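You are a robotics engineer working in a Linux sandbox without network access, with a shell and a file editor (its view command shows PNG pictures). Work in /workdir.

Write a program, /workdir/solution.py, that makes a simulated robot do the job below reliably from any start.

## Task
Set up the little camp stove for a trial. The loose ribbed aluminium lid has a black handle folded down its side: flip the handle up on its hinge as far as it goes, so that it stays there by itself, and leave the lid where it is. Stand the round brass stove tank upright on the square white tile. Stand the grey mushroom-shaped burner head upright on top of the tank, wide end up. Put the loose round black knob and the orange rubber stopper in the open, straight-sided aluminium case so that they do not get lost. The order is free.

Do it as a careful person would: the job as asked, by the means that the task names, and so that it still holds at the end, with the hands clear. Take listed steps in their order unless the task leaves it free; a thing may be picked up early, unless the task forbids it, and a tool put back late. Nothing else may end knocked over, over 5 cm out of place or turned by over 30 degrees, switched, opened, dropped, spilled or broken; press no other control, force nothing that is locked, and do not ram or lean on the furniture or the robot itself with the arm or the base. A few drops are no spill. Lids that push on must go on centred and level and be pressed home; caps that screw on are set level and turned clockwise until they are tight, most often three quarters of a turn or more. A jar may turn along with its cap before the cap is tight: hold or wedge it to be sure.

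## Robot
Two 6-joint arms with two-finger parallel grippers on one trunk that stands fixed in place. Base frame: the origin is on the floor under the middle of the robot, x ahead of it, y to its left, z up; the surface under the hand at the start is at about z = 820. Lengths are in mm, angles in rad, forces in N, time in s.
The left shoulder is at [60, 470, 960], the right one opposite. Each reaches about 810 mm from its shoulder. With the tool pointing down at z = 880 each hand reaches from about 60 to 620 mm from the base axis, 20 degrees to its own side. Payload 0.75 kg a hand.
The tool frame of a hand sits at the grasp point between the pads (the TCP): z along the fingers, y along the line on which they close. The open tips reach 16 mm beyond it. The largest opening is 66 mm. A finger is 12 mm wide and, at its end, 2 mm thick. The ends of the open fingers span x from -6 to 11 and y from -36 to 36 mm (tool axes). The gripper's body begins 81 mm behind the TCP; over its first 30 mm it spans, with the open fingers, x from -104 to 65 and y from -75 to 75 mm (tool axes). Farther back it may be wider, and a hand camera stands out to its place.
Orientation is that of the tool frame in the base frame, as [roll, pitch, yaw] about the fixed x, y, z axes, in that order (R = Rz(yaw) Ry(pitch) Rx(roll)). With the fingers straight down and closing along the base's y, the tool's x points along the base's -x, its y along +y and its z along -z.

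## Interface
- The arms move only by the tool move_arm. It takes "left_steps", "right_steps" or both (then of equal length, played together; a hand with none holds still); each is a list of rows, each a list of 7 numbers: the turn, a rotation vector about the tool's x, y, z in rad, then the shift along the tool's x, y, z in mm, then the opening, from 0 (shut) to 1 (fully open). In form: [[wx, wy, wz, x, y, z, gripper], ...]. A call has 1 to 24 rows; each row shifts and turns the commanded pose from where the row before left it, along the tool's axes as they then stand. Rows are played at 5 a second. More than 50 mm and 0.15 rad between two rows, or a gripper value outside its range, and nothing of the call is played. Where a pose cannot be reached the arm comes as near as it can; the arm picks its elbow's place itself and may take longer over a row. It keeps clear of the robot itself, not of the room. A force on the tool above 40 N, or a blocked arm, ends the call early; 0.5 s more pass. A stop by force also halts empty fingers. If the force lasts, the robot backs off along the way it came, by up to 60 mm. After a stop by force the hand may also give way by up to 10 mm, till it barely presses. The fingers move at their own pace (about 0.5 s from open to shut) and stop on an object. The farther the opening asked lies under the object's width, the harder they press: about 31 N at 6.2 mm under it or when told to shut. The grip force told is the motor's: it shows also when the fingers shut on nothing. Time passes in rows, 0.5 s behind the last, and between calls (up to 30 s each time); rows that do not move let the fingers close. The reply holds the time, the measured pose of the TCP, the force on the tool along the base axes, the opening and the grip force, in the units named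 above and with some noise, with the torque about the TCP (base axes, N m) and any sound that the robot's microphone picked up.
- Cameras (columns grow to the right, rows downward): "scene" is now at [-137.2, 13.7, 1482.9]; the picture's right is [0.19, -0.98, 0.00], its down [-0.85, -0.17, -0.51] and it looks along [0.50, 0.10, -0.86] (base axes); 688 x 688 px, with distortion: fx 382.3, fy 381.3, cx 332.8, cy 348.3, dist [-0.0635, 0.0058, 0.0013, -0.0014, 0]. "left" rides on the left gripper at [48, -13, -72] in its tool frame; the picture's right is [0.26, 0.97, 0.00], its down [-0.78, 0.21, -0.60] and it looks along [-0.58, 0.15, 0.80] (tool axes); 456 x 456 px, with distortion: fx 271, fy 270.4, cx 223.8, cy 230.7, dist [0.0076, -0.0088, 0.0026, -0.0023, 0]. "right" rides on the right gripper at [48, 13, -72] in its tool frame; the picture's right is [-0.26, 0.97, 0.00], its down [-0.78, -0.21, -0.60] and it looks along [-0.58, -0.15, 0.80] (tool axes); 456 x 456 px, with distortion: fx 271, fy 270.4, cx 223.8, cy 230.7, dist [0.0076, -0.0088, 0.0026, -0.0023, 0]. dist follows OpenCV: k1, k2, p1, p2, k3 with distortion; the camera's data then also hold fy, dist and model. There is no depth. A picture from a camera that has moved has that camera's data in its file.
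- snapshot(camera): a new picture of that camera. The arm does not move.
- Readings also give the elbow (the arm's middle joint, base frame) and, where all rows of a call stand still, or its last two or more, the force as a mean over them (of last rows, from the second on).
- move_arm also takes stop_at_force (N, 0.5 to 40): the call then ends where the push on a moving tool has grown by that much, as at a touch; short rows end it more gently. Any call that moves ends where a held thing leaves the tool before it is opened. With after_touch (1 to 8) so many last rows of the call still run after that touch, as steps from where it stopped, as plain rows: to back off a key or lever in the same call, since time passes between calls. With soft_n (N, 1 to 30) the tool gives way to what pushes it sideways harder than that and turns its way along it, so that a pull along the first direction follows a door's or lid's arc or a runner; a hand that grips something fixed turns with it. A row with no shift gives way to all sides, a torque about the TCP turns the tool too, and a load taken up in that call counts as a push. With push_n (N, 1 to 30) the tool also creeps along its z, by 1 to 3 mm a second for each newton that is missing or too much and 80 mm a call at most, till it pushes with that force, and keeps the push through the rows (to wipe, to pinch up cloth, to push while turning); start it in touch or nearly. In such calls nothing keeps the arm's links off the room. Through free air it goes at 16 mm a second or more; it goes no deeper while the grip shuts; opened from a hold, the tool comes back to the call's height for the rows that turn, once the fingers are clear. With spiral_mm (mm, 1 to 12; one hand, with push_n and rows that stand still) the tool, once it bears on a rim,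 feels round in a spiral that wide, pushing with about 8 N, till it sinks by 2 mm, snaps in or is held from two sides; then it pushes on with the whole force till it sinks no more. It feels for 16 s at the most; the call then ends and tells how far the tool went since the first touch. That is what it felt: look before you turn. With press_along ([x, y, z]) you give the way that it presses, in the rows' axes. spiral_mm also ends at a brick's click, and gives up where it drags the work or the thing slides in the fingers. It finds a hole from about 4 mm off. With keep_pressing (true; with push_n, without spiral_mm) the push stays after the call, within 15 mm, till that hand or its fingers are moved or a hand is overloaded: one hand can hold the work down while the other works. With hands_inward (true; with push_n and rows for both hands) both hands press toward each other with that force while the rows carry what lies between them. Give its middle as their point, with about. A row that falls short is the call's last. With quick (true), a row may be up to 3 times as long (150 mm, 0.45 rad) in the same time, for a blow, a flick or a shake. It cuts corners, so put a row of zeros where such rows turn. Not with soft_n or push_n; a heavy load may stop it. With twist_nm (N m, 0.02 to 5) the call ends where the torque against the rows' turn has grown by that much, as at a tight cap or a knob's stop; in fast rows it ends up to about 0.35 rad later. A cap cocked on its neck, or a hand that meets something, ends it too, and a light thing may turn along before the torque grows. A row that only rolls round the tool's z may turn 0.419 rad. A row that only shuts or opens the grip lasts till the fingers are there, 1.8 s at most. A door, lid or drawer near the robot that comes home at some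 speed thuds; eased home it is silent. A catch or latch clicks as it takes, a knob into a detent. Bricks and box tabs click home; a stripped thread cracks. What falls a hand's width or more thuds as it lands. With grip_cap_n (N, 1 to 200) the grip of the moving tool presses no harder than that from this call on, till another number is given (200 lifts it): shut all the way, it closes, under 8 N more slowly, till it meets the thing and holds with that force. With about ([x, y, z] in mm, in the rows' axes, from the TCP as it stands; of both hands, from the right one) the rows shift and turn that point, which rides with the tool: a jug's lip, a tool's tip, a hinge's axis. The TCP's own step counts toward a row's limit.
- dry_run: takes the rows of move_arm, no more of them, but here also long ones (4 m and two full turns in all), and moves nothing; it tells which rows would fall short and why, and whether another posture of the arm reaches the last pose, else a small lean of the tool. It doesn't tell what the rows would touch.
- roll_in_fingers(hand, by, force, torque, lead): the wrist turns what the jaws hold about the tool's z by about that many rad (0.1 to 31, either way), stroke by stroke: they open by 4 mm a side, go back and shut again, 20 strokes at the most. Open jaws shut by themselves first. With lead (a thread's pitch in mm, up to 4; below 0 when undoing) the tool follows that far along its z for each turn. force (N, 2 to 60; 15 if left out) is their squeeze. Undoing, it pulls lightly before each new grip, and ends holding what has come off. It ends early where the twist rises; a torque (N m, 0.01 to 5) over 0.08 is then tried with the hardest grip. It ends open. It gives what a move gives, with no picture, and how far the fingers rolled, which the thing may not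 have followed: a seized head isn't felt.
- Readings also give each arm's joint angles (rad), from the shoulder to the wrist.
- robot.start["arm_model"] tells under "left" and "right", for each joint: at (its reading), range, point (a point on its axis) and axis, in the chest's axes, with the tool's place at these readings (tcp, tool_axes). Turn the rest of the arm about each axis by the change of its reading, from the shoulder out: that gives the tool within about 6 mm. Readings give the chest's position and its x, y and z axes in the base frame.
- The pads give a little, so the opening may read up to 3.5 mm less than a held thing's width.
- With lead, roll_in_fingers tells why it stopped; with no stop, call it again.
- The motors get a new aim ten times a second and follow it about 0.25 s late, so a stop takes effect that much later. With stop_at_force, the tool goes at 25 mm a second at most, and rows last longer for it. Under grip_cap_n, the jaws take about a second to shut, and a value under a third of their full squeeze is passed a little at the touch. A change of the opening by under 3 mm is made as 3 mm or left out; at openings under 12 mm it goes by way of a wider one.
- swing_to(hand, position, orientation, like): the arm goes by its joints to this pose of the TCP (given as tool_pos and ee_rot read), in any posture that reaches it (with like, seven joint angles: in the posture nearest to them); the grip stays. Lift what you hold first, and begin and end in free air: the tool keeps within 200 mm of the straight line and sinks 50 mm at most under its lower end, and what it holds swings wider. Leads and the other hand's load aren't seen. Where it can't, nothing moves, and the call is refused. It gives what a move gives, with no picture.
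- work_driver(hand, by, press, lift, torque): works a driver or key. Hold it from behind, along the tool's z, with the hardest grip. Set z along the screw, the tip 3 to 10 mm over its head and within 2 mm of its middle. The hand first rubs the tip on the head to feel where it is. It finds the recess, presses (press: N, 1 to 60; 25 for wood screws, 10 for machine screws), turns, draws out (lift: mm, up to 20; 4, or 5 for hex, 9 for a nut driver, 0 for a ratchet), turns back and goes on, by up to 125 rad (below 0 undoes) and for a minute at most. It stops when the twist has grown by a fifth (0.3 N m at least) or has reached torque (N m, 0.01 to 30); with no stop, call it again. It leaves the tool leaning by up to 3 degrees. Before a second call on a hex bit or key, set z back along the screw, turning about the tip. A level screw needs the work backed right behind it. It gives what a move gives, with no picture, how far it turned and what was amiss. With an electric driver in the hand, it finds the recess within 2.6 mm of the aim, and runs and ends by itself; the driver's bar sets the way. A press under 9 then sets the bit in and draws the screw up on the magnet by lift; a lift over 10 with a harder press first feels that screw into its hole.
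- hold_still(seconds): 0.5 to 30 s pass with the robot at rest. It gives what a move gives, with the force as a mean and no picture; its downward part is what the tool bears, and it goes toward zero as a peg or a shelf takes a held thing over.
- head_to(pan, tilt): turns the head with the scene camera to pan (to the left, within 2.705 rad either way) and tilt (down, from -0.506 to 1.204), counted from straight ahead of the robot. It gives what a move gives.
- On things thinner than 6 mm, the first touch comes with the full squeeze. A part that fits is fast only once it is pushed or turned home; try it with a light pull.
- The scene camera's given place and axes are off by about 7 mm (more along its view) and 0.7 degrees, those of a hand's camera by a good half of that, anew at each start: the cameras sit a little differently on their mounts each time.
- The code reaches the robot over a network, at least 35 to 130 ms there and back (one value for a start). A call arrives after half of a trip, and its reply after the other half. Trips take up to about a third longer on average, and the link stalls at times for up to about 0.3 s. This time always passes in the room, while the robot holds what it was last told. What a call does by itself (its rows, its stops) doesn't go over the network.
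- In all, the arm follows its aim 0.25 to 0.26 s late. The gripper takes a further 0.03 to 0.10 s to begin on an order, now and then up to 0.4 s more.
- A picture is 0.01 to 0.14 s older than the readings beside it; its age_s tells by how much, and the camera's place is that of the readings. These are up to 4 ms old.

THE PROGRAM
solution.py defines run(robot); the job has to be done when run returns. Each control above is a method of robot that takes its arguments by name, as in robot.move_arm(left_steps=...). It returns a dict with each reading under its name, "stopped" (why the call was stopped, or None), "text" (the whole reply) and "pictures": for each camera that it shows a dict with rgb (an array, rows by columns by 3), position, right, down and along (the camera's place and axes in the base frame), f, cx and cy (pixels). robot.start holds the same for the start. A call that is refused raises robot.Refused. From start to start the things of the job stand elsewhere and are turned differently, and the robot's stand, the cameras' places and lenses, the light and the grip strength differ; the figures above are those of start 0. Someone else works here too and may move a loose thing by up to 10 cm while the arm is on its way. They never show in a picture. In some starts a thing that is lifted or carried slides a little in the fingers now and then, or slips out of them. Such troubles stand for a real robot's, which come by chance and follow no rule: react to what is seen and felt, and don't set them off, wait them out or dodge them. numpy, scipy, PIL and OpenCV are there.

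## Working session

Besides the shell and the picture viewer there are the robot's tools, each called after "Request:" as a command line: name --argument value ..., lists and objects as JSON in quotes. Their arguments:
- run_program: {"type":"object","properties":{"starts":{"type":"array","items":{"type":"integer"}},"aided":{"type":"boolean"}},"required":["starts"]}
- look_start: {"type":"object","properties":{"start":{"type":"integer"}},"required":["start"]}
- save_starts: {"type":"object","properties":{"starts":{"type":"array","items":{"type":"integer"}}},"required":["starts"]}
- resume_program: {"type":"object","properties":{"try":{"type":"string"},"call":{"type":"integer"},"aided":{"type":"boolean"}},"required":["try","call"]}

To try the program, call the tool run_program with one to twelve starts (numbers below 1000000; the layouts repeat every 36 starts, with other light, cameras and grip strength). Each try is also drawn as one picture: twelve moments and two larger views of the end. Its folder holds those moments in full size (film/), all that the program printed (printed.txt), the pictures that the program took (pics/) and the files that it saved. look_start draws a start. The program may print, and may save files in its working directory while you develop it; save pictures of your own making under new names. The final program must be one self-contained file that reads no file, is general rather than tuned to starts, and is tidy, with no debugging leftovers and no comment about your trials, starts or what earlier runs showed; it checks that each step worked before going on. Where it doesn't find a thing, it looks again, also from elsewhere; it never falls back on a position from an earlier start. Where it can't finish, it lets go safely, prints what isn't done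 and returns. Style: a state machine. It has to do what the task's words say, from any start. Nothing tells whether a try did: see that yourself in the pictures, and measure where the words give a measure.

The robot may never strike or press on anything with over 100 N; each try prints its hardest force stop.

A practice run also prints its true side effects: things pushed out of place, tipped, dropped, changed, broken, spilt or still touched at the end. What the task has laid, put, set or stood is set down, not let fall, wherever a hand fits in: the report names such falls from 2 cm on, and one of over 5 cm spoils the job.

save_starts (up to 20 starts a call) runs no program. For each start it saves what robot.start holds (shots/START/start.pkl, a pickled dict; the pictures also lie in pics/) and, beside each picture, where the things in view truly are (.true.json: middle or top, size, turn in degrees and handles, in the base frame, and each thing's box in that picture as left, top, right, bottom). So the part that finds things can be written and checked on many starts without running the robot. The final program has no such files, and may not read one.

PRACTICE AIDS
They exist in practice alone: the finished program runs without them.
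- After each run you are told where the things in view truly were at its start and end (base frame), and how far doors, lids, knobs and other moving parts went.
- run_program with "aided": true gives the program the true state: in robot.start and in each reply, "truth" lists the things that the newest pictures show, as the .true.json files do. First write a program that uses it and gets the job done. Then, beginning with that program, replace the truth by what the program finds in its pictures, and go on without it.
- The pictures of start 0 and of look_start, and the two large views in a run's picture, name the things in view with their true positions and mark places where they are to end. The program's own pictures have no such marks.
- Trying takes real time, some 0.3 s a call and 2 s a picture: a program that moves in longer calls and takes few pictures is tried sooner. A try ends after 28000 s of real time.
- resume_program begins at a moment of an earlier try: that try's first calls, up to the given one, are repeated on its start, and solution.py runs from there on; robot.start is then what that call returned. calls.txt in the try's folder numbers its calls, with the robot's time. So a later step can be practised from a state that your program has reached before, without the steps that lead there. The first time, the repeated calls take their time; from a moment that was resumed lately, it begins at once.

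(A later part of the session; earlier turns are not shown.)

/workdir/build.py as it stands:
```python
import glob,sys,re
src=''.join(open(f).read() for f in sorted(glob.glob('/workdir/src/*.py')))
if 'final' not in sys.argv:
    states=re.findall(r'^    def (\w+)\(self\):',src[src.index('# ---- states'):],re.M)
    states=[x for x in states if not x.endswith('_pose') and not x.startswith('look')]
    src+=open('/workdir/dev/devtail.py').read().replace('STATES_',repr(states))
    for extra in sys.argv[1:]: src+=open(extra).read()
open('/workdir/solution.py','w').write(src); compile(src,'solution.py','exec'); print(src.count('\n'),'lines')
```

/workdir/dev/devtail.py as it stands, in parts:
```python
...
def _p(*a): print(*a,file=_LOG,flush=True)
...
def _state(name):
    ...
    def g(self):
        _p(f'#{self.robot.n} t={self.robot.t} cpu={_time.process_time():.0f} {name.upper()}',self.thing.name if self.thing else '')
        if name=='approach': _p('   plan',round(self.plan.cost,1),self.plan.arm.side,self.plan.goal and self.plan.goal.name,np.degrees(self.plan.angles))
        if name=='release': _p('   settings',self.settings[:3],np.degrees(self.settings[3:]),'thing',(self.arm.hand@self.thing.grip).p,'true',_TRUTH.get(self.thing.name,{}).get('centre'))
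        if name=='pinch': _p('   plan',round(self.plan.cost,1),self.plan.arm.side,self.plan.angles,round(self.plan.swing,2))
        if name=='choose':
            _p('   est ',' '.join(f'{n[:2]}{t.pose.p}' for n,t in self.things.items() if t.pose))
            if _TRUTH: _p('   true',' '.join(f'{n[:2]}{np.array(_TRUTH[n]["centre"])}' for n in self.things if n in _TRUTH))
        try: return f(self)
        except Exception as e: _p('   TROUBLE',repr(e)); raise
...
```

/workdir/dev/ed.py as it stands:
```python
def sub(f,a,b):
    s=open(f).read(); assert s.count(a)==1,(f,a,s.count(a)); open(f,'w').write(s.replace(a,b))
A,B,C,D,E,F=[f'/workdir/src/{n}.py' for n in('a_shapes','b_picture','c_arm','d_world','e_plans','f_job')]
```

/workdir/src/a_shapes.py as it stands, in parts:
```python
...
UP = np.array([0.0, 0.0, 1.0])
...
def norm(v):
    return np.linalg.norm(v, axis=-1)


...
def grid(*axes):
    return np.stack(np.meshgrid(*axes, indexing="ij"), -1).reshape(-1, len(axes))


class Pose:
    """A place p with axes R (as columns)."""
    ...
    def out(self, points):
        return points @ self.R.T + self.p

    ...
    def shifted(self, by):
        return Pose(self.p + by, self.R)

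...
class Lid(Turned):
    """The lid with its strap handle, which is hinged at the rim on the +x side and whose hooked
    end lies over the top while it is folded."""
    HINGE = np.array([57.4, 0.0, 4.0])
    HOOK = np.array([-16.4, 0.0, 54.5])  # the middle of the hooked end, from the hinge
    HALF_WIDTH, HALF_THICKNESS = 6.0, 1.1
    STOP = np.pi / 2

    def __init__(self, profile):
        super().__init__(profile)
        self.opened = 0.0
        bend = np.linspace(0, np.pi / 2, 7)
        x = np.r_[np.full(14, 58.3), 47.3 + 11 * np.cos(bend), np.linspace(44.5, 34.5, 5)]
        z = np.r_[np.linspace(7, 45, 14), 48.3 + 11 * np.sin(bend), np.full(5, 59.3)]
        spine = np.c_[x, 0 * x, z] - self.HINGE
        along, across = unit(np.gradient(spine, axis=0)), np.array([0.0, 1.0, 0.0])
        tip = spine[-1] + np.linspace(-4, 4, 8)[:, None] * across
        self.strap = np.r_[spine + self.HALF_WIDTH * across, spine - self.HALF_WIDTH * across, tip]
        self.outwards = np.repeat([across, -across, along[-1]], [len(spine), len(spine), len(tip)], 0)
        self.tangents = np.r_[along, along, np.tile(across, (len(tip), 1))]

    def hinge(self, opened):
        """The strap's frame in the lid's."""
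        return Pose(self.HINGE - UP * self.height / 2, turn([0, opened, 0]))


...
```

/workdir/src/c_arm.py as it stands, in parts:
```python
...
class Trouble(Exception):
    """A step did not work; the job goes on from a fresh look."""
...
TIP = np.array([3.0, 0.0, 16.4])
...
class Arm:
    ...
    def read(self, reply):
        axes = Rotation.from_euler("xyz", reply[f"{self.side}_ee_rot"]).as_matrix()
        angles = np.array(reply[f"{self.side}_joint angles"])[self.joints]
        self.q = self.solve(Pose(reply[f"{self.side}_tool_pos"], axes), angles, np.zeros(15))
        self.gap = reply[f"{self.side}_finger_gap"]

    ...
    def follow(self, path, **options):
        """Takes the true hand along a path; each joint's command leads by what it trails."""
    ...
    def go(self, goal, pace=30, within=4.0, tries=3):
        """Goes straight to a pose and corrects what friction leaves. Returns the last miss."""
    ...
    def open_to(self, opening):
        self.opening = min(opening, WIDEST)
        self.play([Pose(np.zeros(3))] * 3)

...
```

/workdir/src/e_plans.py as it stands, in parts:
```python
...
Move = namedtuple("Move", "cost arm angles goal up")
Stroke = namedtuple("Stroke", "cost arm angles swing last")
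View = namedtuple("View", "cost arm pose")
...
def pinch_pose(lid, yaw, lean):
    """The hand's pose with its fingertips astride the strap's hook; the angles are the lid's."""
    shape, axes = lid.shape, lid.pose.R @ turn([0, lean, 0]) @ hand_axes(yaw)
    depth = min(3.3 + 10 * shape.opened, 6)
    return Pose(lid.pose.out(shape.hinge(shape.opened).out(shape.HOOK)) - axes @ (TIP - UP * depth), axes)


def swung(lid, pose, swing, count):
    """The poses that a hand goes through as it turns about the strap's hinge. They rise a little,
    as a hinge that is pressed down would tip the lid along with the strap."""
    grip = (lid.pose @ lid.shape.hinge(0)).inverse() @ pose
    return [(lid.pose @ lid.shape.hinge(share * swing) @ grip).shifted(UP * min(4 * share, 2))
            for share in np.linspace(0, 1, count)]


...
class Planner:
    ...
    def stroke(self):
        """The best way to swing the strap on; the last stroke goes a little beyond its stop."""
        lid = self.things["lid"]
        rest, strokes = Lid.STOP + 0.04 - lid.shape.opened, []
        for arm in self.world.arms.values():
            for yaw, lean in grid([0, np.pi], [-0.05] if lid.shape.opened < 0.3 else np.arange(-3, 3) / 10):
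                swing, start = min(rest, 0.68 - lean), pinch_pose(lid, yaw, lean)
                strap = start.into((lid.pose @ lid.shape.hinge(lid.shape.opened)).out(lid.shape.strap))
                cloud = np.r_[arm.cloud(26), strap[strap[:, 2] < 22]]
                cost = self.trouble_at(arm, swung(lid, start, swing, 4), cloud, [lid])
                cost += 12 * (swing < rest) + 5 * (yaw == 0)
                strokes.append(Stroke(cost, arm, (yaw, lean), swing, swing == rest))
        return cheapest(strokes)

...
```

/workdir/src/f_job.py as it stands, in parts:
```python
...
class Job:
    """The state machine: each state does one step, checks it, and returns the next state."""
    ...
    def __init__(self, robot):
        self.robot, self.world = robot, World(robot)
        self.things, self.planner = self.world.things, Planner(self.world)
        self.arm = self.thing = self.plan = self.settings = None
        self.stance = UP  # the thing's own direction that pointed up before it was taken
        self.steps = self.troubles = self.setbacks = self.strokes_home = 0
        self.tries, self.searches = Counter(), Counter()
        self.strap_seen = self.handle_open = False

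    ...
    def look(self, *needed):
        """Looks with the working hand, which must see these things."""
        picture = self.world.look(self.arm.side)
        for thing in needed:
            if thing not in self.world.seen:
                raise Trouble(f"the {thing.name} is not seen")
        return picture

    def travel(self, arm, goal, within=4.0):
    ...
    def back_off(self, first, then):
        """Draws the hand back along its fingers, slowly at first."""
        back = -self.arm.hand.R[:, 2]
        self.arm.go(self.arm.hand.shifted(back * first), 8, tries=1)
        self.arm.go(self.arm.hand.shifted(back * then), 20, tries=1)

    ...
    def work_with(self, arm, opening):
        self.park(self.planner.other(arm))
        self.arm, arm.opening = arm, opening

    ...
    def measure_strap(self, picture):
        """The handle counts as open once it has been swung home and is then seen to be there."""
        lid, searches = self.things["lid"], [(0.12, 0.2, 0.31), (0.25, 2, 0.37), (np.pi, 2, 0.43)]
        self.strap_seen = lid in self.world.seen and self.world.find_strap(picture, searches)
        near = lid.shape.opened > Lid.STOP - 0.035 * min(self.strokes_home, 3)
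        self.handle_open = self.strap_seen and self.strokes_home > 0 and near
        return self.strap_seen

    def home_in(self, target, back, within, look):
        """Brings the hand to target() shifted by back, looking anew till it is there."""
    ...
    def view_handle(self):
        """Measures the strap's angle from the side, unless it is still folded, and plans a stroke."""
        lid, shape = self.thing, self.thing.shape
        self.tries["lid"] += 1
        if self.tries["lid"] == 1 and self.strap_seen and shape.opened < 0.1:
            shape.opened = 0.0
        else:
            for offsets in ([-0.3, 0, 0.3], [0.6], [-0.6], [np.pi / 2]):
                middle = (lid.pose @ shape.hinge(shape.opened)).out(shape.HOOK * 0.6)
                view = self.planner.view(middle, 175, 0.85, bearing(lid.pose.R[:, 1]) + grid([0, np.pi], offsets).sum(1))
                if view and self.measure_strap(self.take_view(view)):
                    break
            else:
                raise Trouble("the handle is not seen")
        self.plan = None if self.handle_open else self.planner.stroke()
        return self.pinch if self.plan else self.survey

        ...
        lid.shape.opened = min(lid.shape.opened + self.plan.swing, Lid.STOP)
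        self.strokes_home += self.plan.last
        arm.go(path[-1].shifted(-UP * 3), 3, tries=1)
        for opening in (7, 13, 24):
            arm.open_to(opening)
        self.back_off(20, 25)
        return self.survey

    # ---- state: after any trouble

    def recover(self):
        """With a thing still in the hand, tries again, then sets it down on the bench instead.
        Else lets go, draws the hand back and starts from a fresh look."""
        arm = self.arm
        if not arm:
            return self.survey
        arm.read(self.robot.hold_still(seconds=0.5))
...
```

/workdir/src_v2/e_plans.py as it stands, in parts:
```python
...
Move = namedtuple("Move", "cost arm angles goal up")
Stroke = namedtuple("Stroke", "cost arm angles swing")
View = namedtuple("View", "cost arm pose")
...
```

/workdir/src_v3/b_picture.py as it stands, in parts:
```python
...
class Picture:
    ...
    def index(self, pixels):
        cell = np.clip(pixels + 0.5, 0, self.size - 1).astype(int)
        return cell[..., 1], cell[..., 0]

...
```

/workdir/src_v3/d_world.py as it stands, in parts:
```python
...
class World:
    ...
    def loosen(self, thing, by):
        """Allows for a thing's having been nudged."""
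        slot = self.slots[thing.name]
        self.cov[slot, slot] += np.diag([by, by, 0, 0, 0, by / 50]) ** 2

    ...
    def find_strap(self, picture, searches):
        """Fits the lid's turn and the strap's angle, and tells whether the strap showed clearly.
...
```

```bash
cd /workdir && for s in 2026 2019; do echo == $s; awk '/VIEW_HANDLE/{f=1} f' runs/018_start$s/log.txt | cut -c1-150; done; for s in 2016 2017 2018 2020 2021 2022 2023 2024 2025 2027; do echo $s $(awk '/VIEW_HANDLE/{f=1} f' runs/018_start$s/log.txt | grep "strap\|SWING" | awk '{if($1=="strap") printf "%s ",$4; else printf "| "}'); done
```

```text
== 2026
#168 t=262.1 cpu=52 VIEW_HANDLE lid
#168 t=262.1 cpu=52 PINCH lid
   plan 17.7 right (np.float64(3.141592653589793), np.float64(-0.05)) 0.73
    #169 r at [ 347.8 -162.4  942.6] miss [1.5 3.6 8.9] ang 1.4 gap 40.0 F [-12.4, -12.8, -4.0]
    #170 r at [ 348.  -158.7  949.4] miss [ 1.3 -0.2  2.1] ang 0.3 gap 40.0 F [0.5, -0.1, -8.2]
  #171 look right: li72 ; li74
    strap True open 0.0 yaw -168.0 true None None None
    #172 r at [ 351.  -157.7  911. ] miss [-1.4 -0.8 -3.5] ang 0.7 gap 24.0 F [3.9, 1.7, 6.3]
    #173 r at [ 349.8 -157.9  908.3] miss [-0.1 -0.6 -0.7] ang 0.3 gap 24.0 F [2.7, 1.7, 5.7]
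  #174 look right: li69 ; li74
    strap True open 0.0 yaw -167.9 true None None None
    #175 r at [ 348.5 -158.1  892.7] miss [ 0.6 -0.5 -1.1] ang 0.1 gap 23.8 F [3.5, 2.8, 10.7]
    open 0.0 -> 3.0
#176 t=279.7 cpu=55 SWING lid
    #177 r at [ 300.  -170.3  887.3] miss [-0.8  1.5  3.2] ang 0.6 gap 3.0 F [7.1, 11.6, -4.7]
    #178 r at [ 298.6 -169.8  886.9] miss [0.6 1.1 0.6] ang 0.4 gap 3.0 F [7.6, 14.3, -5.1]
    open 7.0 -> 7.8
    open 13.0 -> 12.7
    open 24.0 -> 23.8
    #182 r at [ 286.1 -170.6  902.4] miss [-0.5 -1.   0.3] ang 0.3 gap 23.8 F [8.1, 12.6, -6.7]
    #183 r at [ 270.3 -174.6  922. ] miss [ 0.3  0.7 -0.2] ang 0.3 gap 23.8 F [6.8, 13.1, -5.9]
#183 t=291.1 cpu=55 SURVEY lid
    #185 r at [ 238.1 -429.2 1061. ] miss [ 1.9 -0.8 -1. ] ang 1.0 gap 65.6 F [-8.2, 0.8, -8.4]
  #186 look scene: ti100 ta100 li65 ca95 st100 kn100 he84 ; li92
    strap False open 41.8 yaw -167.8 true None None None
#186 t=297.4 cpu=59 CHOOSE lid
   est  ti[297.7 309.4 823. ] ta[300. 308. 859.] li[ 385.  -140.6  848.3] ca[437.9  55.1 857.4] st[446.   83.  836.6] kn[448.4  43.1 832.8] he[300.4 3
#186 t=297.4 cpu=59 VIEW_HANDLE lid
    #187 r at [ 322.5 -234.6  905.3] miss [1.4 3.8 3. ] ang 1.2 gap 65.6 F [-10.8, -8.6, 0.7]
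  #188 look right: ti39 ta65 li80 ca82 he62 ; ti100 ta94 li81 ca77 he90
    strap True open 44.4 yaw -165.8 true None None None
#188 t=306.0 cpu=64 PINCH lid
   plan 3.6 right (np.float64(3.141592653589793), np.float64(-0.3)) 0.84
    #189 r at [ 327.9 -155.8  938.3] miss [-0.2  0.1  2.5] ang 0.7 gap 39.4 F [-15.0, -13.3, -3.7]
  #190 look right: li93
    strap True open 44.4 yaw -166.7 true None None None
    #191 r at [ 317.7 -156.9  901.3] miss [-2.4 -0.5 -2.5] ang 0.4 gap 24.6 F [3.1, 1.7, 6.6]
    #192 r at [ 314.9 -157.7  897.1] miss [0.4 0.3 1.7] ang 0.4 gap 24.6 F [13.7, 11.7, -0.5]
    #193 r at [ 314.5 -157.4  897.1] miss [0.8 0.1 1.7] ang 0.3 gap 24.6 F [2.5, 1.6, -8.2]
  #194 look right: li94
    strap False open 44.4 yaw -166.7 true None None None
    #195 r at [ 311.4 -156.8  886.8] miss [-0.6 -1.7 -3.3] ang 0.6 gap 24.6 F [2.8, 2.1, 5.8]
    #196 r at [ 310.4 -157.9  883. ] miss [ 0.4 -0.7  0.5] ang 0.0 gap 24.6 F [1.8, -0.2, 4.0]
    open 0.0 -> 2.7
#197 t=325.9 cpu=66 SWING lid
    #198 r at [ 275.9 -167.   851. ] miss [-1.3  0.1 -1.4] ang 0.3 gap 2.7 F [2.1, 3.1, 4.9]
    #199 r at [ 273.7 -166.5  847.7] miss [ 0.9 -0.4 -1.2] ang 0.4 gap 2.7 F [2.1, 3.2, 6.0]
    open 7.0 -> 7.3
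    open 13.0 -> 13.2
    open 24.0 -> 24.3
    #203 r at [ 262.6 -168.3  862.9] miss [-0.3 -1.5  0.1] ang 0.2 gap 24.3 F [6.6, 12.0, -8.2]
    #204 r at [ 249.8 -170.9  884.7] miss [ 0.4 -0.3 -0.2] ang 0.4 gap 24.3 F [6.4, 12.4, -6.4]
#204 t=338.4 cpu=66 SURVEY lid
    #206 r at [ 239.3 -430.3 1060.3] miss [ 0.7  0.3 -0.3] ang 0.8 gap 65.9 F [-8.9, 0.4, -9.4]
  #207 look scene: ti100 ta100 li98 ca96 st100 kn100 he85
    strap True open 87.8 yaw -166.1 true None None None
#207 t=344.6 cpu=70 CHOOSE lid
   est  ti[297.7 309.4 823. ] ta[300.3 308.3 859. ] li[ 378.6 -134.9  848.3] ca[438.4  55.6 857.4] st[446.4  83.4 836.6] kn[448.9  43.4 832.8] he[300.
#207 t=344.6 cpu=70 VIEW_HANDLE lid
    #208 r at [ 301.3 -233.4  886.3] miss [1.6 2.3 2. ] ang 1.0 gap 65.9 F [-10.0, -8.3, 2.4]
  #209 look right: ti93 ta93 li85 ca74 he85
    strap True open 88.6 yaw -160.1 true None None None
#209 t=353.0 cpu=74 SURVEY lid
    #210 r at [ 239.5 -432.5 1057.6] miss [0.5 2.5 2.4] ang 0.9 gap 65.9 F [2.0, 2.3, -8.6]
  #211 look scene: ti100 ta100 li99 ca97 st100 kn100 he90
#211 t=361.6 cpu=74 CHOOSE lid
   est  ti[297.7 309.1 823. ] ta[300.4 308.3 859. ] li[ 378.5 -134.6  848.3] ca[438.9  55.6 857.4] st[446.6  83.5 836.6] kn[449.1  43.5 832.8] he[300.
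#211 t=361.6 cpu=74 FINISH lid
== 2019
#169 t=281.1 cpu=52 VIEW_HANDLE lid
#169 t=281.1 cpu=52 PINCH lid
   plan 17.7 right (np.float64(3.141592653589793), np.float64(-0.05)) 0.73
    #170 r at [ 403.8 -104.2  943.6] miss [-0.8  2.   7.8] ang 1.5 gap 40.0 F [-15.2, -18.4, -4.3]
    #171 r at [ 404.3 -101.1  944.2] miss [-1.3 -1.   7.2] ang 0.7 gap 40.0 F [16.9, 18.0, 2.2]
    #172 r at [ 403.1 -101.5  951.3] miss [-0.1 -0.7  0.1] ang 0.3 gap 40.0 F [13.8, 13.0, -1.1]
  #173 look right: li86
    strap True open 0.0 yaw -168.0 true None None None
    #174 r at [ 401.5 -101.8  906.8] miss [ 0.5 -0.3  0.6] ang 0.3 gap 24.0 F [2.8, 3.1, 6.4]
  #175 look right: li85
    strap True open 0.0 yaw -168.1 true None None None
    #176 r at [ 400.5 -101.7  891.6] miss [ 1.  -0.4 -0.1] ang 0.3 gap 23.6 F [-3.1, -1.7, 9.9]
    open 0.0 -> 2.9
#177 t=298.3 cpu=54 SWING lid
    #178 r at [ 352.3 -114.4  887.1] miss [-0.5  2.5  2.3] ang 0.6 gap 2.9 F [6.9, 14.6, -5.2]
    #179 r at [ 350.4 -112.3  887.4] miss [ 1.4  0.4 -1. ] ang 0.2 gap 2.9 F [0.5, -1.7, 3.8]
    open 7.0 -> 7.8
    open 13.0 -> 12.8
    open 24.0 -> 23.8
    #183 r at [ 338.5 -114.7  900.3] miss [-1.9 -0.7  1.4] ang 0.2 gap 23.8 F [7.3, 11.1, -5.8]
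    #184 r at [ 322.9 -118.7  921.5] miss [ 0.2  0.5 -1.8] ang 0.2 gap 23.8 F [7.0, 13.5, -4.9]
#184 t=310.6 cpu=54 SURVEY lid
    #186 r at [ 239.  -429.4 1058.7] miss [ 1.  -0.6  1.3] ang 1.0 gap 65.8 F [0.2, -0.2, -8.3]
  #187 look scene: ti100 ta100 li95 ca89 kn100 he90
    strap False open 41.8 yaw -168.1 true None None None
#187 t=316.9 cpu=58 CHOOSE lid
   est  ti[384.8 370.4 823. ] ta[384.8 368.1 859. ] li[439.7 -92.6 848.4] ca[442.1  96.8 857.5] st[423.7  72.3 836.7] kn[448.  103.6 832.9] he[385.4 3
#187 t=316.9 cpu=58 VIEW_HANDLE lid
    #188 r at [ 375.9 -182.5  906. ] miss [-1.6  3.5  3.8] ang 1.2 gap 65.8 F [-9.6, -9.0, 0.9]
  #189 look right: ti100 ta97 li83 ca88 he83
    strap True open 43.1 yaw -168.0 true None None None
#189 t=325.1 cpu=61 PINCH lid
   plan 3.9 right (np.float64(3.141592653589793), np.float64(-0.3)) 0.86
    #190 r at [ 379.5 -104.6  938.6] miss [ 2.1 -0.8  2.8] ang 0.8 gap 39.8 F [-18.4, -18.1, -4.3]
  #191 look right: li94
    strap True open 43.1 yaw -168.5 true None None None
    #192 r at [ 370.9 -106.6  900.5] miss [-2.1 -0.6 -1.1] ang 0.4 gap 23.8 F [17.8, 18.4, 0.3]
    #193 r at [ 368.5 -107.7  899.3] miss [0.2 0.4 0.2] ang 0.2 gap 23.8 F [18.7, 18.1, 0.1]
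  #194 look right: li96
    strap False open 43.1 yaw -168.5 true None None None
    #195 r at [ 365.  -108.2  883.2] miss [-0.9 -0.1  0.9] ang 0.3 gap 23.8 F [8.9, 9.1, 2.3]
    open 0.0 -> 2.7
#196 t=342.4 cpu=63 SWING lid
    #197 r at [ 328.1 -112.8  857.6] miss [-0.7 -3.1 -7.1] ang 1.1 gap 2.7 F [0.5, 2.4, 5.1]
    #198 r at [ 326.8 -114.2  851.5] miss [ 0.6 -1.7 -4. ] ang 0.8 gap 2.7 F [0.1, 6.0, 7.8]
    open 7.0 -> 7.5
    open 13.0 -> 13.4
    open 24.0 -> 24.5
    #202 r at [ 316.8 -116.8  865.8] miss [-1.2 -0.7 -1.2] ang 0.2 gap 24.5 F [7.0, 12.1, -6.5]
    #203 r at [ 302.4 -119.4  887.8] miss [ 1.2 -0.4 -0.9] ang 0.2 gap 24.5 F [7.2, 12.4, -5.9]
#203 t=355.9 cpu=63 SURVEY lid
    #205 r at [ 239.5 -430.8 1058.3] miss [0.5 0.8 1.7] ang 0.9 gap 65.6 F [2.7, 2.4, -6.8]
  #206 look scene: ti100 ta100 li99 ca88 kn100 he89
    strap True open 88.5 yaw -168.9 true None None None
#206 t=362.2 cpu=67 CHOOSE lid
   est  ti[384.6 370.2 823. ] ta[384.8 368.1 859. ] li[440.5 -91.3 848.4] ca[442.3  96.7 857.4] st[423.7  72.1 836.7] kn[447.9 103.4 832.9] he[385.6 3
#206 t=362.2 cpu=67 FINISH lid
2016 0.0 0.0 | 41.8 41.1 41.1 41.1 | 89.6
2017 0.0 0.0 | 41.8 41.3 41.3 41.3 | 88.8
2018 0.0 0.0 | 41.8 43.1 43.1 43.1 | 91.4
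2020 0.0 0.0 | 41.8 42.2 42.2 42.2 | 91.4
2021 0.0 0.0 | 41.8 42.4 42.4 42.4 | 90.2
2022 0.0 0.0 | 41.8 42.7 42.7 42.7 | 87.6 89.7
2023 0.0 0.0 | 41.8 41.6 41.6 41.6 | 91.3
2024 0.0 0.0 | 41.8 43.6 43.6 43.6 | 90.5
2025 0.0 0.0 | 41.8 40.8 40.8 40.8 | 89.7
2027 0.0 0.0 | 41.8 41.3 41.3 41.3 | 90.1
```

View /workdir/runs/018_start2026/film.png

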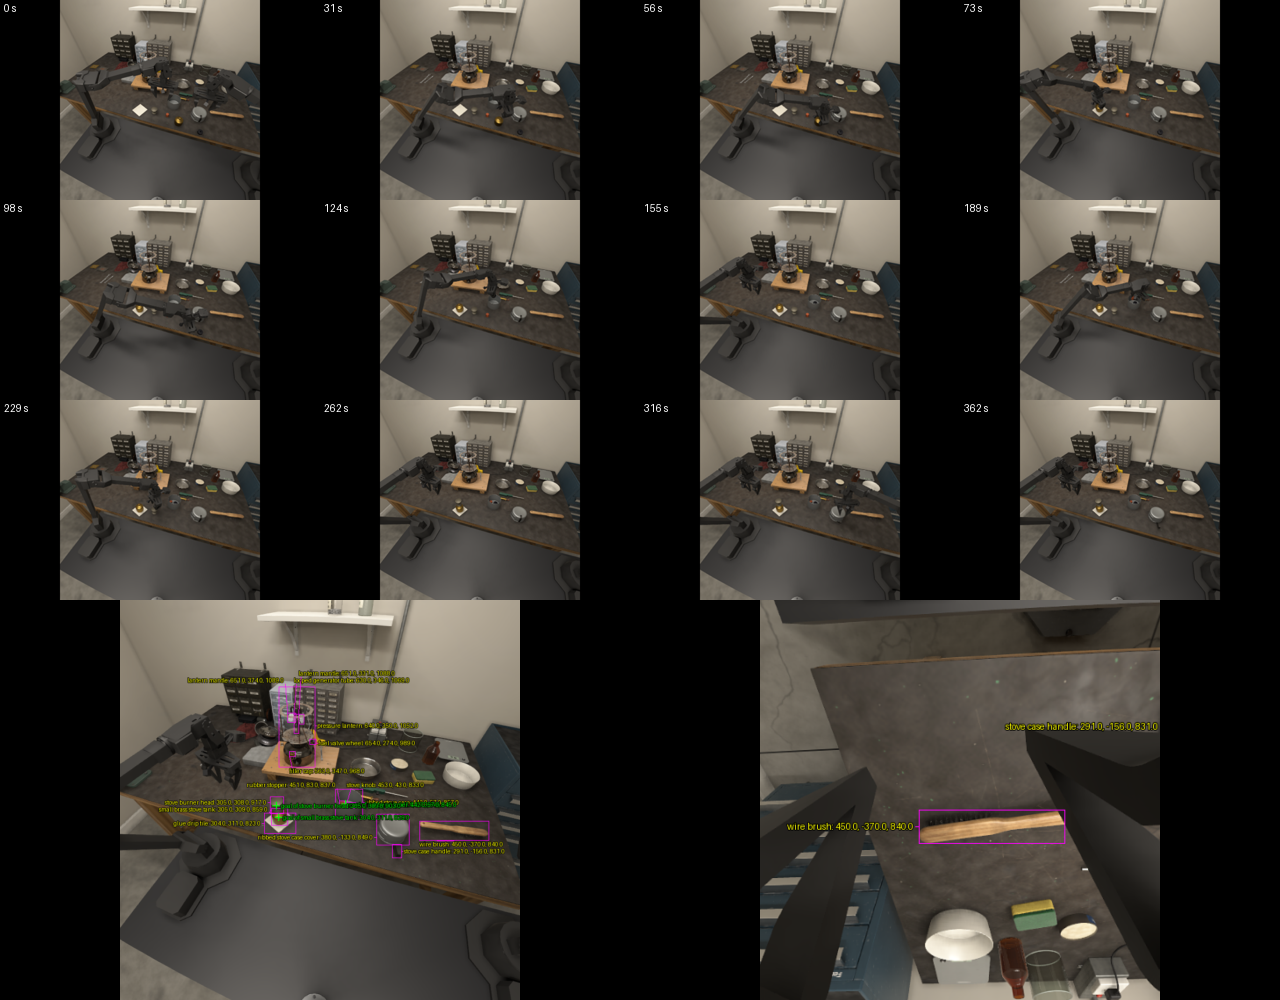

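```bash
cd /workdir && PYTHONPATH=dev python3 - <<'E'
from ed import *
sub(A,'''    HOOK = np.array([-16.4, 0.0, 54.5])  # the middle of the hooked end, from the hinge
''','''    HOOK = np.array([-16.4, 0.0, 54.5])  # the middle of the hooked end, from the hinge
    END = np.array([-22.9, 0.0, 55.3])
''')
sub(E,'Stroke = namedtuple("Stroke", "cost arm angles swing last")','Stroke = namedtuple("Stroke", "cost arm angles swing")')
sub(E,'''        """The best way to swing the strap on; the last stroke goes a little beyond its stop."""
        lid = self.things["lid"]
        rest, strokes = Lid.STOP + 0.04 - lid.shape.opened, []
        for arm in self.world.arms.values():
            for yaw, lean in grid([0, np.pi], [-0.05] if lid.shape.opened < 0.3 else np.arange(-3, 3) / 10):
''','''        """The best way to swing the strap on. Near its stop there is no swing: it is pressed home."""
        lid, strokes = self.things["lid"], []
        rest = Lid.STOP + 0.02 - lid.shape.opened if lid.shape.opened < Lid.STOP - 0.17 else 0.0
        leans = [0.0] if not rest else [-0.05] if lid.shape.opened < 0.3 else np.arange(-3, 3) / 10
        for arm in self.world.arms.values():
            for yaw, lean in grid([0, np.pi], leans):
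''')
sub(E,"strokes.append(Stroke(cost, arm, (yaw, lean), swing, swing == rest))","strokes.append(Stroke(cost, arm, (yaw, lean), swing))")
sub(F,"self.steps = self.troubles = self.setbacks = self.strokes_home = 0","self.steps = self.troubles = self.setbacks = 0")
sub(F,"self.strap_seen = self.handle_open = False","self.strap_seen = self.pressed = self.handle_open = False")
sub(F,'''once it has been swung home and is then seen to be there."""''','''once it has been pressed home and is then seen to be there."""''')
sub(F,'''        near = lid.shape.opened > Lid.STOP - 0.035 * min(self.strokes_home, 3)
        self.handle_open = self.strap_seen and self.strokes_home > 0 and near
''','''        self.handle_open = self.strap_seen and self.pressed and lid.shape.opened > Lid.STOP - 0.06
''')
s=open(F).read()
i=s.index('        return self.pinch if self.plan else self.survey'); j=s.index('    # ---- state: after any trouble')
s=s[:i]+'''        return self.reach_handle if self.plan else self.survey

    def look_at_strap(self):
        self.world.find_strap(self.look(self.thing), [(0.15, 0, 0.3)])

    def reach_handle(self):
        arm, planned = self.plan.arm, self.pinch_pose()
        back, self.pressed = -planned.R[:, 2], False
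        self.work_with(arm, 40)
        self.travel(arm, planned.shifted(back * 60))
        self.look_at_strap()
        if norm(self.pinch_pose().p - planned.p) > 20:
            raise Trouble("the lid has moved")
        arm.opening = 24
        self.home_in(self.pinch_pose, back * (16 if self.plan.swing else 24), 1.3, self.look_at_strap)
        return self.swing if self.plan.swing else self.press

    def swing(self):
        """Pinches the hook, turns it about the hinge, lets the lid settle, and lets go by degrees."""
        arm, lid = self.arm, self.thing
        if arm.go(self.pinch_pose(), 6, within=1.5) > 5:
            raise Trouble("the fingers do not get round the handle")
        arm.open_to(0)
        if not 1 < arm.gap < 14:
            raise Trouble("the fingers have not closed on the handle")
        path = swung(lid, arm.hand, self.plan.swing, 2 + int(self.plan.swing / 0.05))
        self.world.loosen(lid, 6)
        arm.follow(path[1:])
        if arm.gap < 1:
            raise Trouble("the handle has slipped from the fingers")
        lid.shape.opened = min(lid.shape.opened + self.plan.swing, Lid.STOP)
        arm.go(path[-1].shifted(-UP * 3), 3, tries=1)
        for opening in (7, 13, 24):
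            arm.open_to(opening)
        self.back_off(20, 25)
        return self.survey

    def press(self):
        """Presses the hook's end down with the shut fingers, a little beyond the stop."""
        arm, lid, axes = self.arm, self.thing, self.pinch_pose().R
        end = (lid.pose @ lid.shape.hinge(Lid.STOP)).out(Lid.END)
        arm.open_to(0)
        self.world.loosen(lid, 2)
        self.pressed = arm.go(Pose(end - UP * 4 - axes @ TIP, axes), 3, within=1.5, tries=2) < 5
        self.back_off(12, 30)
        return self.survey

'''+s[j:]
open(F,'w').write(s)
E
sed -i "s/if name=='pinch'/if name=='reach_handle'/" dev/devtail.py
cat > dev/x4.py <<'E'

# handle only
def _choose(self):
    self.thing=self.things['lid']
    if self.handle_open or self.tries['lid']>=6: return None
    return self.view_handle
_choose.__name__='choose'; Job.choose=_choose
Job.undone=lambda self:[]
_pr=Job.press
def _press(self):
    self.robot.snapshot(camera='scene'); _p('   before press',_TRUTH.get('handle',{}).get('now'))
    o=self.back_off
    def b(*a):
        self.look(); o(*a)
    self.back_off=b
    try: return _pr(self)
    finally: del self.back_off
_press.__name__='press'; Job.press=_press
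E
python3 build.py dev/x4.py
```

```text
1776 lines
```

Request:
run_program --starts '[1090,1083,1088,1082,1089,1086]' --aided true

```text
start 1090: the program ran to its end; ended at 151 s after 62 calls; force stops 0; side effects: none; picture: runs/019_start1090/film.png
truly, at the start (base frame, mm): stove case handle middle [338.0, -161.0, 860.0], turned to -0.0 degrees (shut 0.0, open 90.0); stove knob middle [249.0, -173.0, 829.0], turned 16.0 degrees; ribbed stove case middle [442.0, 57.0, 857.0], turned 89.0 degrees; rubber stopper middle [317.0, 82.0, 833.0], turned 47.0 degrees; small brass stove tank middle [281.0, -12.0, 853.0], turned 33.0 degrees; glue drip tile middle [303.0, 311.0, 823.0], turned 155.0 degrees; stove burner head middle [317.0, 189.0, 845.0], turned -180.0 degrees; ribbed stove case cover middle [390.0, -150.0, 849.0], turned -90.0 degrees; pump plunger middle [530.0, -50.0, 830.0], slid to 0.0 (shut 0.0, open 90.0); brass hand pump middle [530.0, 20.0, 830.0], turned 90.0 degrees; lighter trigger middle [574.0, -59.0, 829.0], slid to -0.0 (shut 0.0, open 9.0); filler cap middle [563.0, 347.0, 968.0], turned -90.0 degrees; long gas lighter middle [586.0, -83.0, 829.0], turned -90.0 degrees; fuel valve wheel middle [654.0, 274.0, 989.0], turned to 0.0 degrees (shut 0.0, open 180.0); looped generator tube middle [630.0, 346.0, 1069.0], turned -90.0 degrees; wire brush middle [450.0, -370.0, 840.0], turned -82.0 degrees
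truly, at the end (base frame, mm): stove case handle middle [302.0, -161.0, 828.0], turned to 90.0 degrees (shut 0.0, open 90.0); stove knob middle [249.0, -173.0, 829.0], turned 16.0 degrees; ribbed stove case middle [442.0, 57.0, 857.0], turned 89.0 degrees; rubber stopper middle [317.0, 82.0, 833.0], turned 47.0 degrees; small brass stove tank middle [281.0, -12.0, 853.0], turned 33.0 degrees; glue drip tile middle [303.0, 311.0, 823.0], turned 155.0 degrees; stove burner head middle [317.0, 189.0, 845.0], turned -180.0 degrees; wire brush middle [450.0, -370.0, 840.0], turned -82.0 degrees; filler cap middle [563.0, 347.0, 968.0], turned -90.0 degrees; ribbed stove case cover middle [391.0, -134.0, 849.0], turned -85.0 degrees; looped generator tube middle [630.0, 346.0, 1069.0], turned -90.0 degrees; generator jam nut middle [642.0, 344.0, 1023.0], turned to 0.0 degrees (shut 0.0, open 1440.0); lantern mantle middle [651.0, 374.0, 1089.0], turned -90.0 degrees; lantern mantle middle [651.0, 331.0, 1088.0], turned -90.0 degrees; pressure lantern middle [640.0, 350.0, 1052.0], turned -90.0 degrees
truly, parts that move: stove case handle turns from 0 (shut) to 90 (open) degrees: -0 at the start, -0 to 90 on the way, 90 at the end; pump plunger slides from 0 (shut) to 90 (open) mm: 0 at the start, 0 to 0 on the way, 0 at the end; lighter trigger slides from 0 (shut) to 9 (open) mm: -0 at the start, -0 to -0 on the way, -0 at the end; fuel valve wheel turns from 0 (shut) to 180 (open) degrees: 0 at the start, 0 to 0 on the way, 0 at the end; generator jam nut turns from 0 (shut) to 1440 (open) degrees: 0 at the start, 0 to 0 on the way, 0 at the end
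calls 62 t 150.5 real 190 cpu 47

start 1083: the program ran to its end; ended at 188 s after 82 calls; force stops 0; side effects: none; picture: runs/019_start1083/film.png
truly, at the start (base frame, mm): stove case handle middle [388.0, -112.0, 860.0], turned to -0.0 degrees (shut 0.0, open 90.0); stove knob middle [321.0, -109.0, 829.0], turned 150.0 degrees; ribbed stove case middle [444.0, 93.0, 857.0], turned -173.0 degrees; rubber stopper middle [351.0, 89.0, 833.0], turned 102.0 degrees; small brass stove tank middle [320.0, -22.0, 853.0], turned -59.0 degrees; glue drip tile middle [390.0, 365.0, 823.0], turned -18.0 degrees; stove burner head middle [367.0, 190.0, 845.0], turned 86.0 degrees; ribbed stove case cover middle [440.0, -100.0, 849.0], turned -90.0 degrees; brass hand pump middle [580.0, 70.0, 830.0], turned 90.0 degrees; pump plunger middle [580.0, 0.0, 830.0], slid to 0.0 (shut 0.0, open 90.0); wire brush middle [500.0, -320.0, 840.0], turned -82.0 degrees; lighter trigger middle [624.0, -9.0, 829.0], slid to -0.0 (shut 0.0, open 9.0)
truly, at the end (base frame, mm): stove case handle middle [362.0, -111.0, 828.0], turned to 90.0 degrees (shut 0.0, open 90.0); stove knob middle [318.0, -99.0, 829.0], turned 151.0 degrees; ribbed stove case middle [444.0, 93.0, 857.0], turned -173.0 degrees; rubber stopper middle [351.0, 89.0, 833.0], turned 102.0 degrees; small brass stove tank middle [320.0, -22.0, 853.0], turned -59.0 degrees; glue drip tile middle [390.0, 365.0, 823.0], turned -18.0 degrees; stove burner head middle [367.0, 190.0, 845.0], turned 86.0 degrees; wire brush middle [500.0, -320.0, 840.0], turned -82.0 degrees; filler cap middle [613.0, 397.0, 968.0], turned -90.0 degrees; looped generator tube middle [680.0, 396.0, 1069.0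], turned -90.0 degrees
truly, parts that move: stove case handle turns from 0 (shut) to 90 (open) degrees: -0 at the start, -0 to 90 on the way, 90 at the end; pump plunger slides from 0 (shut) to 90 (open) mm: 0 at the start, 0 to 0 on the way, 0 at the end; lighter trigger slides from 0 (shut) to 9 (open) mm: -0 at the start, -0 to -0 on the way, -0 at the end; generator jam nut turns from 0 (shut) to 1440 (open) degrees: 0 at the start, 0 to 0 on the way, 0 at the end
calls 82 t 187.4 real 236 cpu 49

start 1088: the program ran to its end; ended at 216 s after 99 calls; force stops 0; side effects: none; picture: runs/019_start1088/film.png
truly, at the start (base frame, mm): stove case handle middle [338.0, -112.0, 860.0], turned to -0.0 degrees (shut 0.0, open 90.0); stove knob middle [256.0, -109.0, 829.0], turned 75.0 degrees; ribbed stove case middle [405.0, 86.0, 857.0], turned 9.0 degrees; rubber stopper middle [244.0, 233.0, 833.0], turned -99.0 degrees; small brass stove tank middle [259.0, 61.0, 853.0], turned -123.0 degrees; glue drip tile middle [327.0, 364.0, 823.0], turned 106.0 degrees; stove burner head middle [354.0, 207.0, 845.0], turned -142.0 degrees; ribbed stove case cover middle [390.0, -100.0, 849.0], turned -90.0 degrees; filler cap middle [563.0, 397.0, 968.0], turned -90.0 degrees; looped generator tube middle [630.0, 396.0, 1069.0], turned -90.0 degrees; fuel valve wheel middle [654.0, 324.0, 989.0], turned to 0.0 degrees (shut 0.0, open 180.0); lantern mantle middle [651.0, 381.0, 1088.0], turned -90.0 degrees; generator jam nut middle [642.0, 393.0, 1023.0], turned to 0.0 degrees (shut 0.0, open 1440.0); lantern bail middle [670.0, 358.0, 1003.0], turned to -0.0 degrees (shut 0.0, open 160.0); brass hand pump middle [530.0, 70.0, 830.0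], turned 90.0 degrees; lantern mantle middle [651.0, 424.0, 1089.0], turned -90.0 degrees
truly, at the end (base frame, mm): stove case handle middle [302.0, -112.0, 828.0], turned to 90.0 degrees (shut 0.0, open 90.0); stove knob middle [254.0, -106.0, 829.0], turned 79.0 degrees; ribbed stove case middle [405.0, 86.0, 857.0], turned 9.0 degrees; rubber stopper middle [244.0, 233.0, 833.0], turned -99.0 degrees; small brass stove tank middle [259.0, 61.0, 853.0], turned -123.0 degrees; glue drip tile middle [327.0, 364.0, 823.0], turned 106.0 degrees; stove burner head middle [354.0, 207.0, 845.0], turned -142.0 degrees; wire brush middle [450.0, -320.0, 840.0], turned -82.0 degrees; filler cap middle [563.0, 397.0, 968.0], turned -90.0 degrees; looped generator tube middle [630.0, 396.0, 1069.0], turned -90.0 degrees; lantern mantle middle [651.0, 424.0, 1089.0], turned -90.0 degrees; lantern mantle middle [651.0, 381.0, 1088.0], turned -90.0 degrees; ribbed stove case cover middle [393.0, -91.0, 849.0], turned -89.0 degrees; pressure lantern middle [640.0, 400.0, 1052.0], turned -90.0 degrees; fuel valve wheel middle [654.0, 324.0, 989.0], turned to 0.0 degrees (shut 0.0, open 180.0); lantern bail middle [670.0, 358.0, 1003.0], turned to -0.0 degrees (shut 0.0, open 160.0)
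truly, parts that move: stove case handle turns from 0 (shut) to 90 (open) degrees: -0 at the start, -0 to 90 on the way, 90 at the end; fuel valve wheel turns from 0 (shut) to 180 (open) degrees: 0 at the start, 0 to 0 on the way, 0 at the end; generator jam nut turns from 0 (shut) to 1440 (open) degrees: 0 at the start, 0 to 0 on the way, 0 at the end; lantern bail turns from 0 (shut) to 160 (open) degrees: -0 at the start, -0 to -0 on the way, -0 at the end; pump plunger slides from 0 (shut) to 90 (open) mm: 0 at the start, 0 to 0 on the way, 0 at the end; lighter trigger slides from 0 (shut) to 9 (open) mm: -0 at the start, -0 to -0 on the way, -0 at the end
calls 99 t 215.9 real 262 cpu 46

start 1082: the program ran to its end; ended at 160 s after 68 calls; force stops 0; side effects: none; picture: runs/019_start1082/film.png
truly, at the start (base frame, mm): stove case handle middle [388.0, -111.0, 860.0], turned to -0.0 degrees (shut 0.0, open 90.0); stove knob middle [306.0, -125.0, 829.0], turned -38.0 degrees; ribbed stove case middle [440.0, 85.0, 857.0], turned -55.0 degrees; rubber stopper middle [322.0, 152.0, 833.0], turned -174.0 degrees; small brass stove tank middle [301.0, 30.0, 853.0], turned 28.0 degrees; glue drip tile middle [493.0, 252.0, 823.0], turned -94.0 degrees; stove burner head middle [302.0, 312.0, 845.0], turned 134.0 degrees; ribbed stove case cover middle [440.0, -100.0, 849.0], turned -90.0 degrees; filler cap middle [613.0, 397.0, 968.0], turned -90.0 degrees; looped generator tube middle [680.0, 396.0, 1069.0], turned -90.0 degrees; fuel valve wheel middle [704.0, 324.0, 989.0], turned to 0.0 degrees (shut 0.0, open 180.0); brass hand pump middle [580.0, 70.0, 830.0], turned 90.0 degrees; lantern mantle middle [701.0, 381.0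, 1088.0], turned -90.0 degrees; pump plunger middle [580.0, 0.0, 830.0], slid to 0.0 (shut 0.0, open 90.0); lantern bail middle [720.0, 358.0, 1003.0], turned to -0.0 degrees (shut 0.0, open 160.0); lantern mantle middle [701.0, 424.0, 1089.0], turned -90.0 degrees
truly, at the end (base frame, mm): stove case handle middle [352.0, -111.0, 828.0], turned to 90.0 degrees (shut 0.0, open 90.0); stove knob middle [306.0, -125.0, 829.0], turned -38.0 degrees; ribbed stove case middle [440.0, 85.0, 857.0], turned -55.0 degrees; rubber stopper middle [322.0, 152.0, 833.0], turned -174.0 degrees; small brass stove tank middle [340.0, -36.0, 853.0], turned 16.0 degrees; glue drip tile middle [493.0, 252.0, 823.0], turned -94.0 degrees; stove burner head middle [302.0, 312.0, 845.0], turned 134.0 degrees; wire brush middle [500.0, -320.0, 840.0], turned -82.0 degrees; filler cap middle [613.0, 397.0, 968.0], turned -90.0 degrees; looped generator tube middle [680.0, 396.0, 1069.0], turned -90.0 degrees; ribbed stove case cover middle [443.0, -90.0, 849.0], turned -90.0 degrees
truly, parts that move: stove case handle turns from 0 (shut) to 90 (open) degrees: -0 at the start, -0 to 90 on the way, 90 at the end; fuel valve wheel turns from 0 (shut) to 180 (open) degrees: 0 at the start, 0 to 0 on the way, 0 at the end; pump plunger slides from 0 (shut) to 90 (open) mm: 0 at the start, 0 to 0 on the way, 0 at the end; lantern bail turns from 0 (shut) to 160 (open) degrees: -0 at the start, -0 to -0 on the way, -0 at the end; lighter trigger slides from 0 (shut) to 9 (open) mm: -0 at the start, -0 to -0 on the way, -0 at the end
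calls 68 t 160.2 real 217 cpu 43

start 1089: the program ran to its end; ended at 136 s after 60 calls; force stops 0; side effects: none; picture: runs/019_start1089/film.png
truly, at the start (base frame, mm): stove case handle middle [338.0, -212.0, 860.0], turned to -0.0 degrees (shut 0.0, open 90.0); stove knob middle [254.0, -181.0, 829.0], turned 102.0 degrees; ribbed stove case middle [384.0, -11.0, 857.0], turned -7.0 degrees; rubber stopper middle [271.0, -3.0, 833.0], turned 142.0 degrees; small brass stove tank middle [250.0, -78.0, 853.0], turned -9.0 degrees; glue drip tile middle [295.0, 230.0, 823.0], turned 117.0 degrees; stove burner head middle [357.0, 118.0, 845.0], turned -113.0 degrees; ribbed stove case cover middle [390.0, -200.0, 849.0], turned -90.0 degrees; brass hand pump middle [530.0, -30.0, 830.0], turned 90.0 degrees; pump plunger middle [530.0, -100.0, 830.0], slid to 0.0 (shut 0.0, open 90.0); wire brush middle [450.0, -420.0, 840.0], turned -82.0 degrees; lighter trigger middle [574.0, -109.0, 829.0], slid to -0.0 (shut 0.0, open 9.0); long gas lighter middle [586.0, -133.0, 829.0], turned -90.0 degrees; fuel valve wheel middle [654.0, 224.0, 989.0], turned to 0.0 degrees (shut 0.0, open 180.0); looped generator tube middle [630.0, 296.0, 1069.0], turned -90.0 degrees; lantern mantle middle [651.0, 281.0, 1088.0], turned -90.0 degrees
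truly, at the end (base frame, mm): stove case handle middle [301.0, -207.0, 828.0], turned to 89.9 degrees (shut 0.0, open 90.0); stove knob middle [254.0, -181.0, 829.0], turned 102.0 degrees; ribbed stove case middle [384.0, -11.0, 857.0], turned -7.0 degrees; rubber stopper middle [271.0, -3.0, 833.0], turned 142.0 degrees; small brass stove tank middle [250.0, -78.0, 853.0], turned -9.0 degrees; glue drip tile middle [295.0, 230.0, 823.0], turned 117.0 degrees; stove burner head middle [357.0, 118.0, 845.0], turned -113.0 degrees; wire brush middle [450.0, -420.0, 840.0], turned -82.0 degrees; ribbed stove case cover middle [389.0, -178.0, 849.0], turned -85.0 degrees; filler cap middle [563.0, 297.0, 968.0], turned -90.0 degrees; looped generator tube middle [630.0, 296.0, 1069.0], turned -90.0 degrees; lantern mantle middle [651.0, 324.0, 1089.0], turned -90.0 degrees; generator jam nut middle [642.0, 293.0, 1023.0], turned to 0.0 degrees (shut 0.0, open 1440.0); lantern mantle middle [651.0, 281.0, 1088.0], turned -90.0 degrees
truly, parts that move: stove case handle turns from 0 (shut) to 90 (open) degrees: -0 at the start, -0 to 90 on the way, 89.9 at the end; pump plunger slides from 0 (shut) to 90 (open) mm: 0 at the start, 0 to 0 on the way, 0 at the end; lighter trigger slides from 0 (shut) to 9 (open) mm: -0 at the start, -0 to -0 on the way, -0 at the end; fuel valve wheel turns from 0 (shut) to 180 (open) degrees: 0 at the start, 0 to 0 on the way, 0 at the end; generator jam nut turns from 0 (shut) to 1440 (open) degrees: 0 at the start, 0 to 0 on the way, 0 at the end
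calls 60 t 136.3 real 185 cpu 41

start 1086: the program ran to its end; ended at 173 s after 78 calls; force stops 0; side effects: none; picture: runs/019_start1086/film.png
truly, at the start (base frame, mm): stove case handle middle [388.0, -212.0, 860.0], turned to -0.0 degrees (shut 0.0, open 90.0); stove knob middle [318.0, -254.0, 829.0], turned -155.0 degrees; ribbed stove case middle [447.0, 42.0, 857.0], turned -39.0 degrees; rubber stopper middle [335.0, 46.0, 833.0], turned -152.0 degrees; small brass stove tank middle [419.0, -88.0, 853.0], turned 94.0 degrees; glue drip tile middle [450.0, 198.0, 823.0], turned 169.0 degrees; stove burner head middle [349.0, 236.0, 845.0], turned 6.0 degrees; ribbed stove case cover middle [440.0, -200.0, 849.0], turned -90.0 degrees; brass hand pump middle [580.0, -30.0, 830.0], turned 90.0 degrees; pump plunger middle [580.0, -100.0, 830.0], slid to 0.0 (shut 0.0, open 90.0); filler cap middle [613.0, 297.0, 968.0], turned -90.0 degrees; lighter trigger middle [624.0, -109.0, 829.0], slid to -0.0 (shut 0.0, open 9.0)
truly, at the end (base frame, mm): stove case handle middle [357.0, -216.0, 828.0], turned to 90.0 degrees (shut 0.0, open 90.0); stove knob middle [318.0, -254.0, 829.0], turned -155.0 degrees; ribbed stove case middle [447.0, 42.0, 857.0], turned -39.0 degrees; rubber stopper middle [335.0, 46.0, 833.0], turned -152.0 degrees; small brass stove tank middle [419.0, -88.0, 853.0], turned 94.0 degrees; glue drip tile middle [450.0, 198.0, 823.0], turned 169.0 degrees; stove burner head middle [349.0, 236.0, 845.0], turned 6.0 degrees; wire brush middle [500.0, -420.0, 840.0], turned -82.0 degrees; ribbed stove case cover middle [447.0, -193.0, 849.0], turned -88.0 degrees; filler cap middle [613.0, 297.0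, 968.0], turned -90.0 degrees
truly, parts that move: stove case handle turns from 0 (shut) to 90 (open) degrees: -0 at the start, -0 to 90 on the way, 90 at the end; pump plunger slides from 0 (shut) to 90 (open) mm: 0 at the start, 0 to 0 on the way, 0 at the end; lighter trigger slides from 0 (shut) to 9 (open) mm: -0 at the start, -0 to -0 on the way, -0 at the end
calls 78 t 173.1 real 226 cpu 47
```

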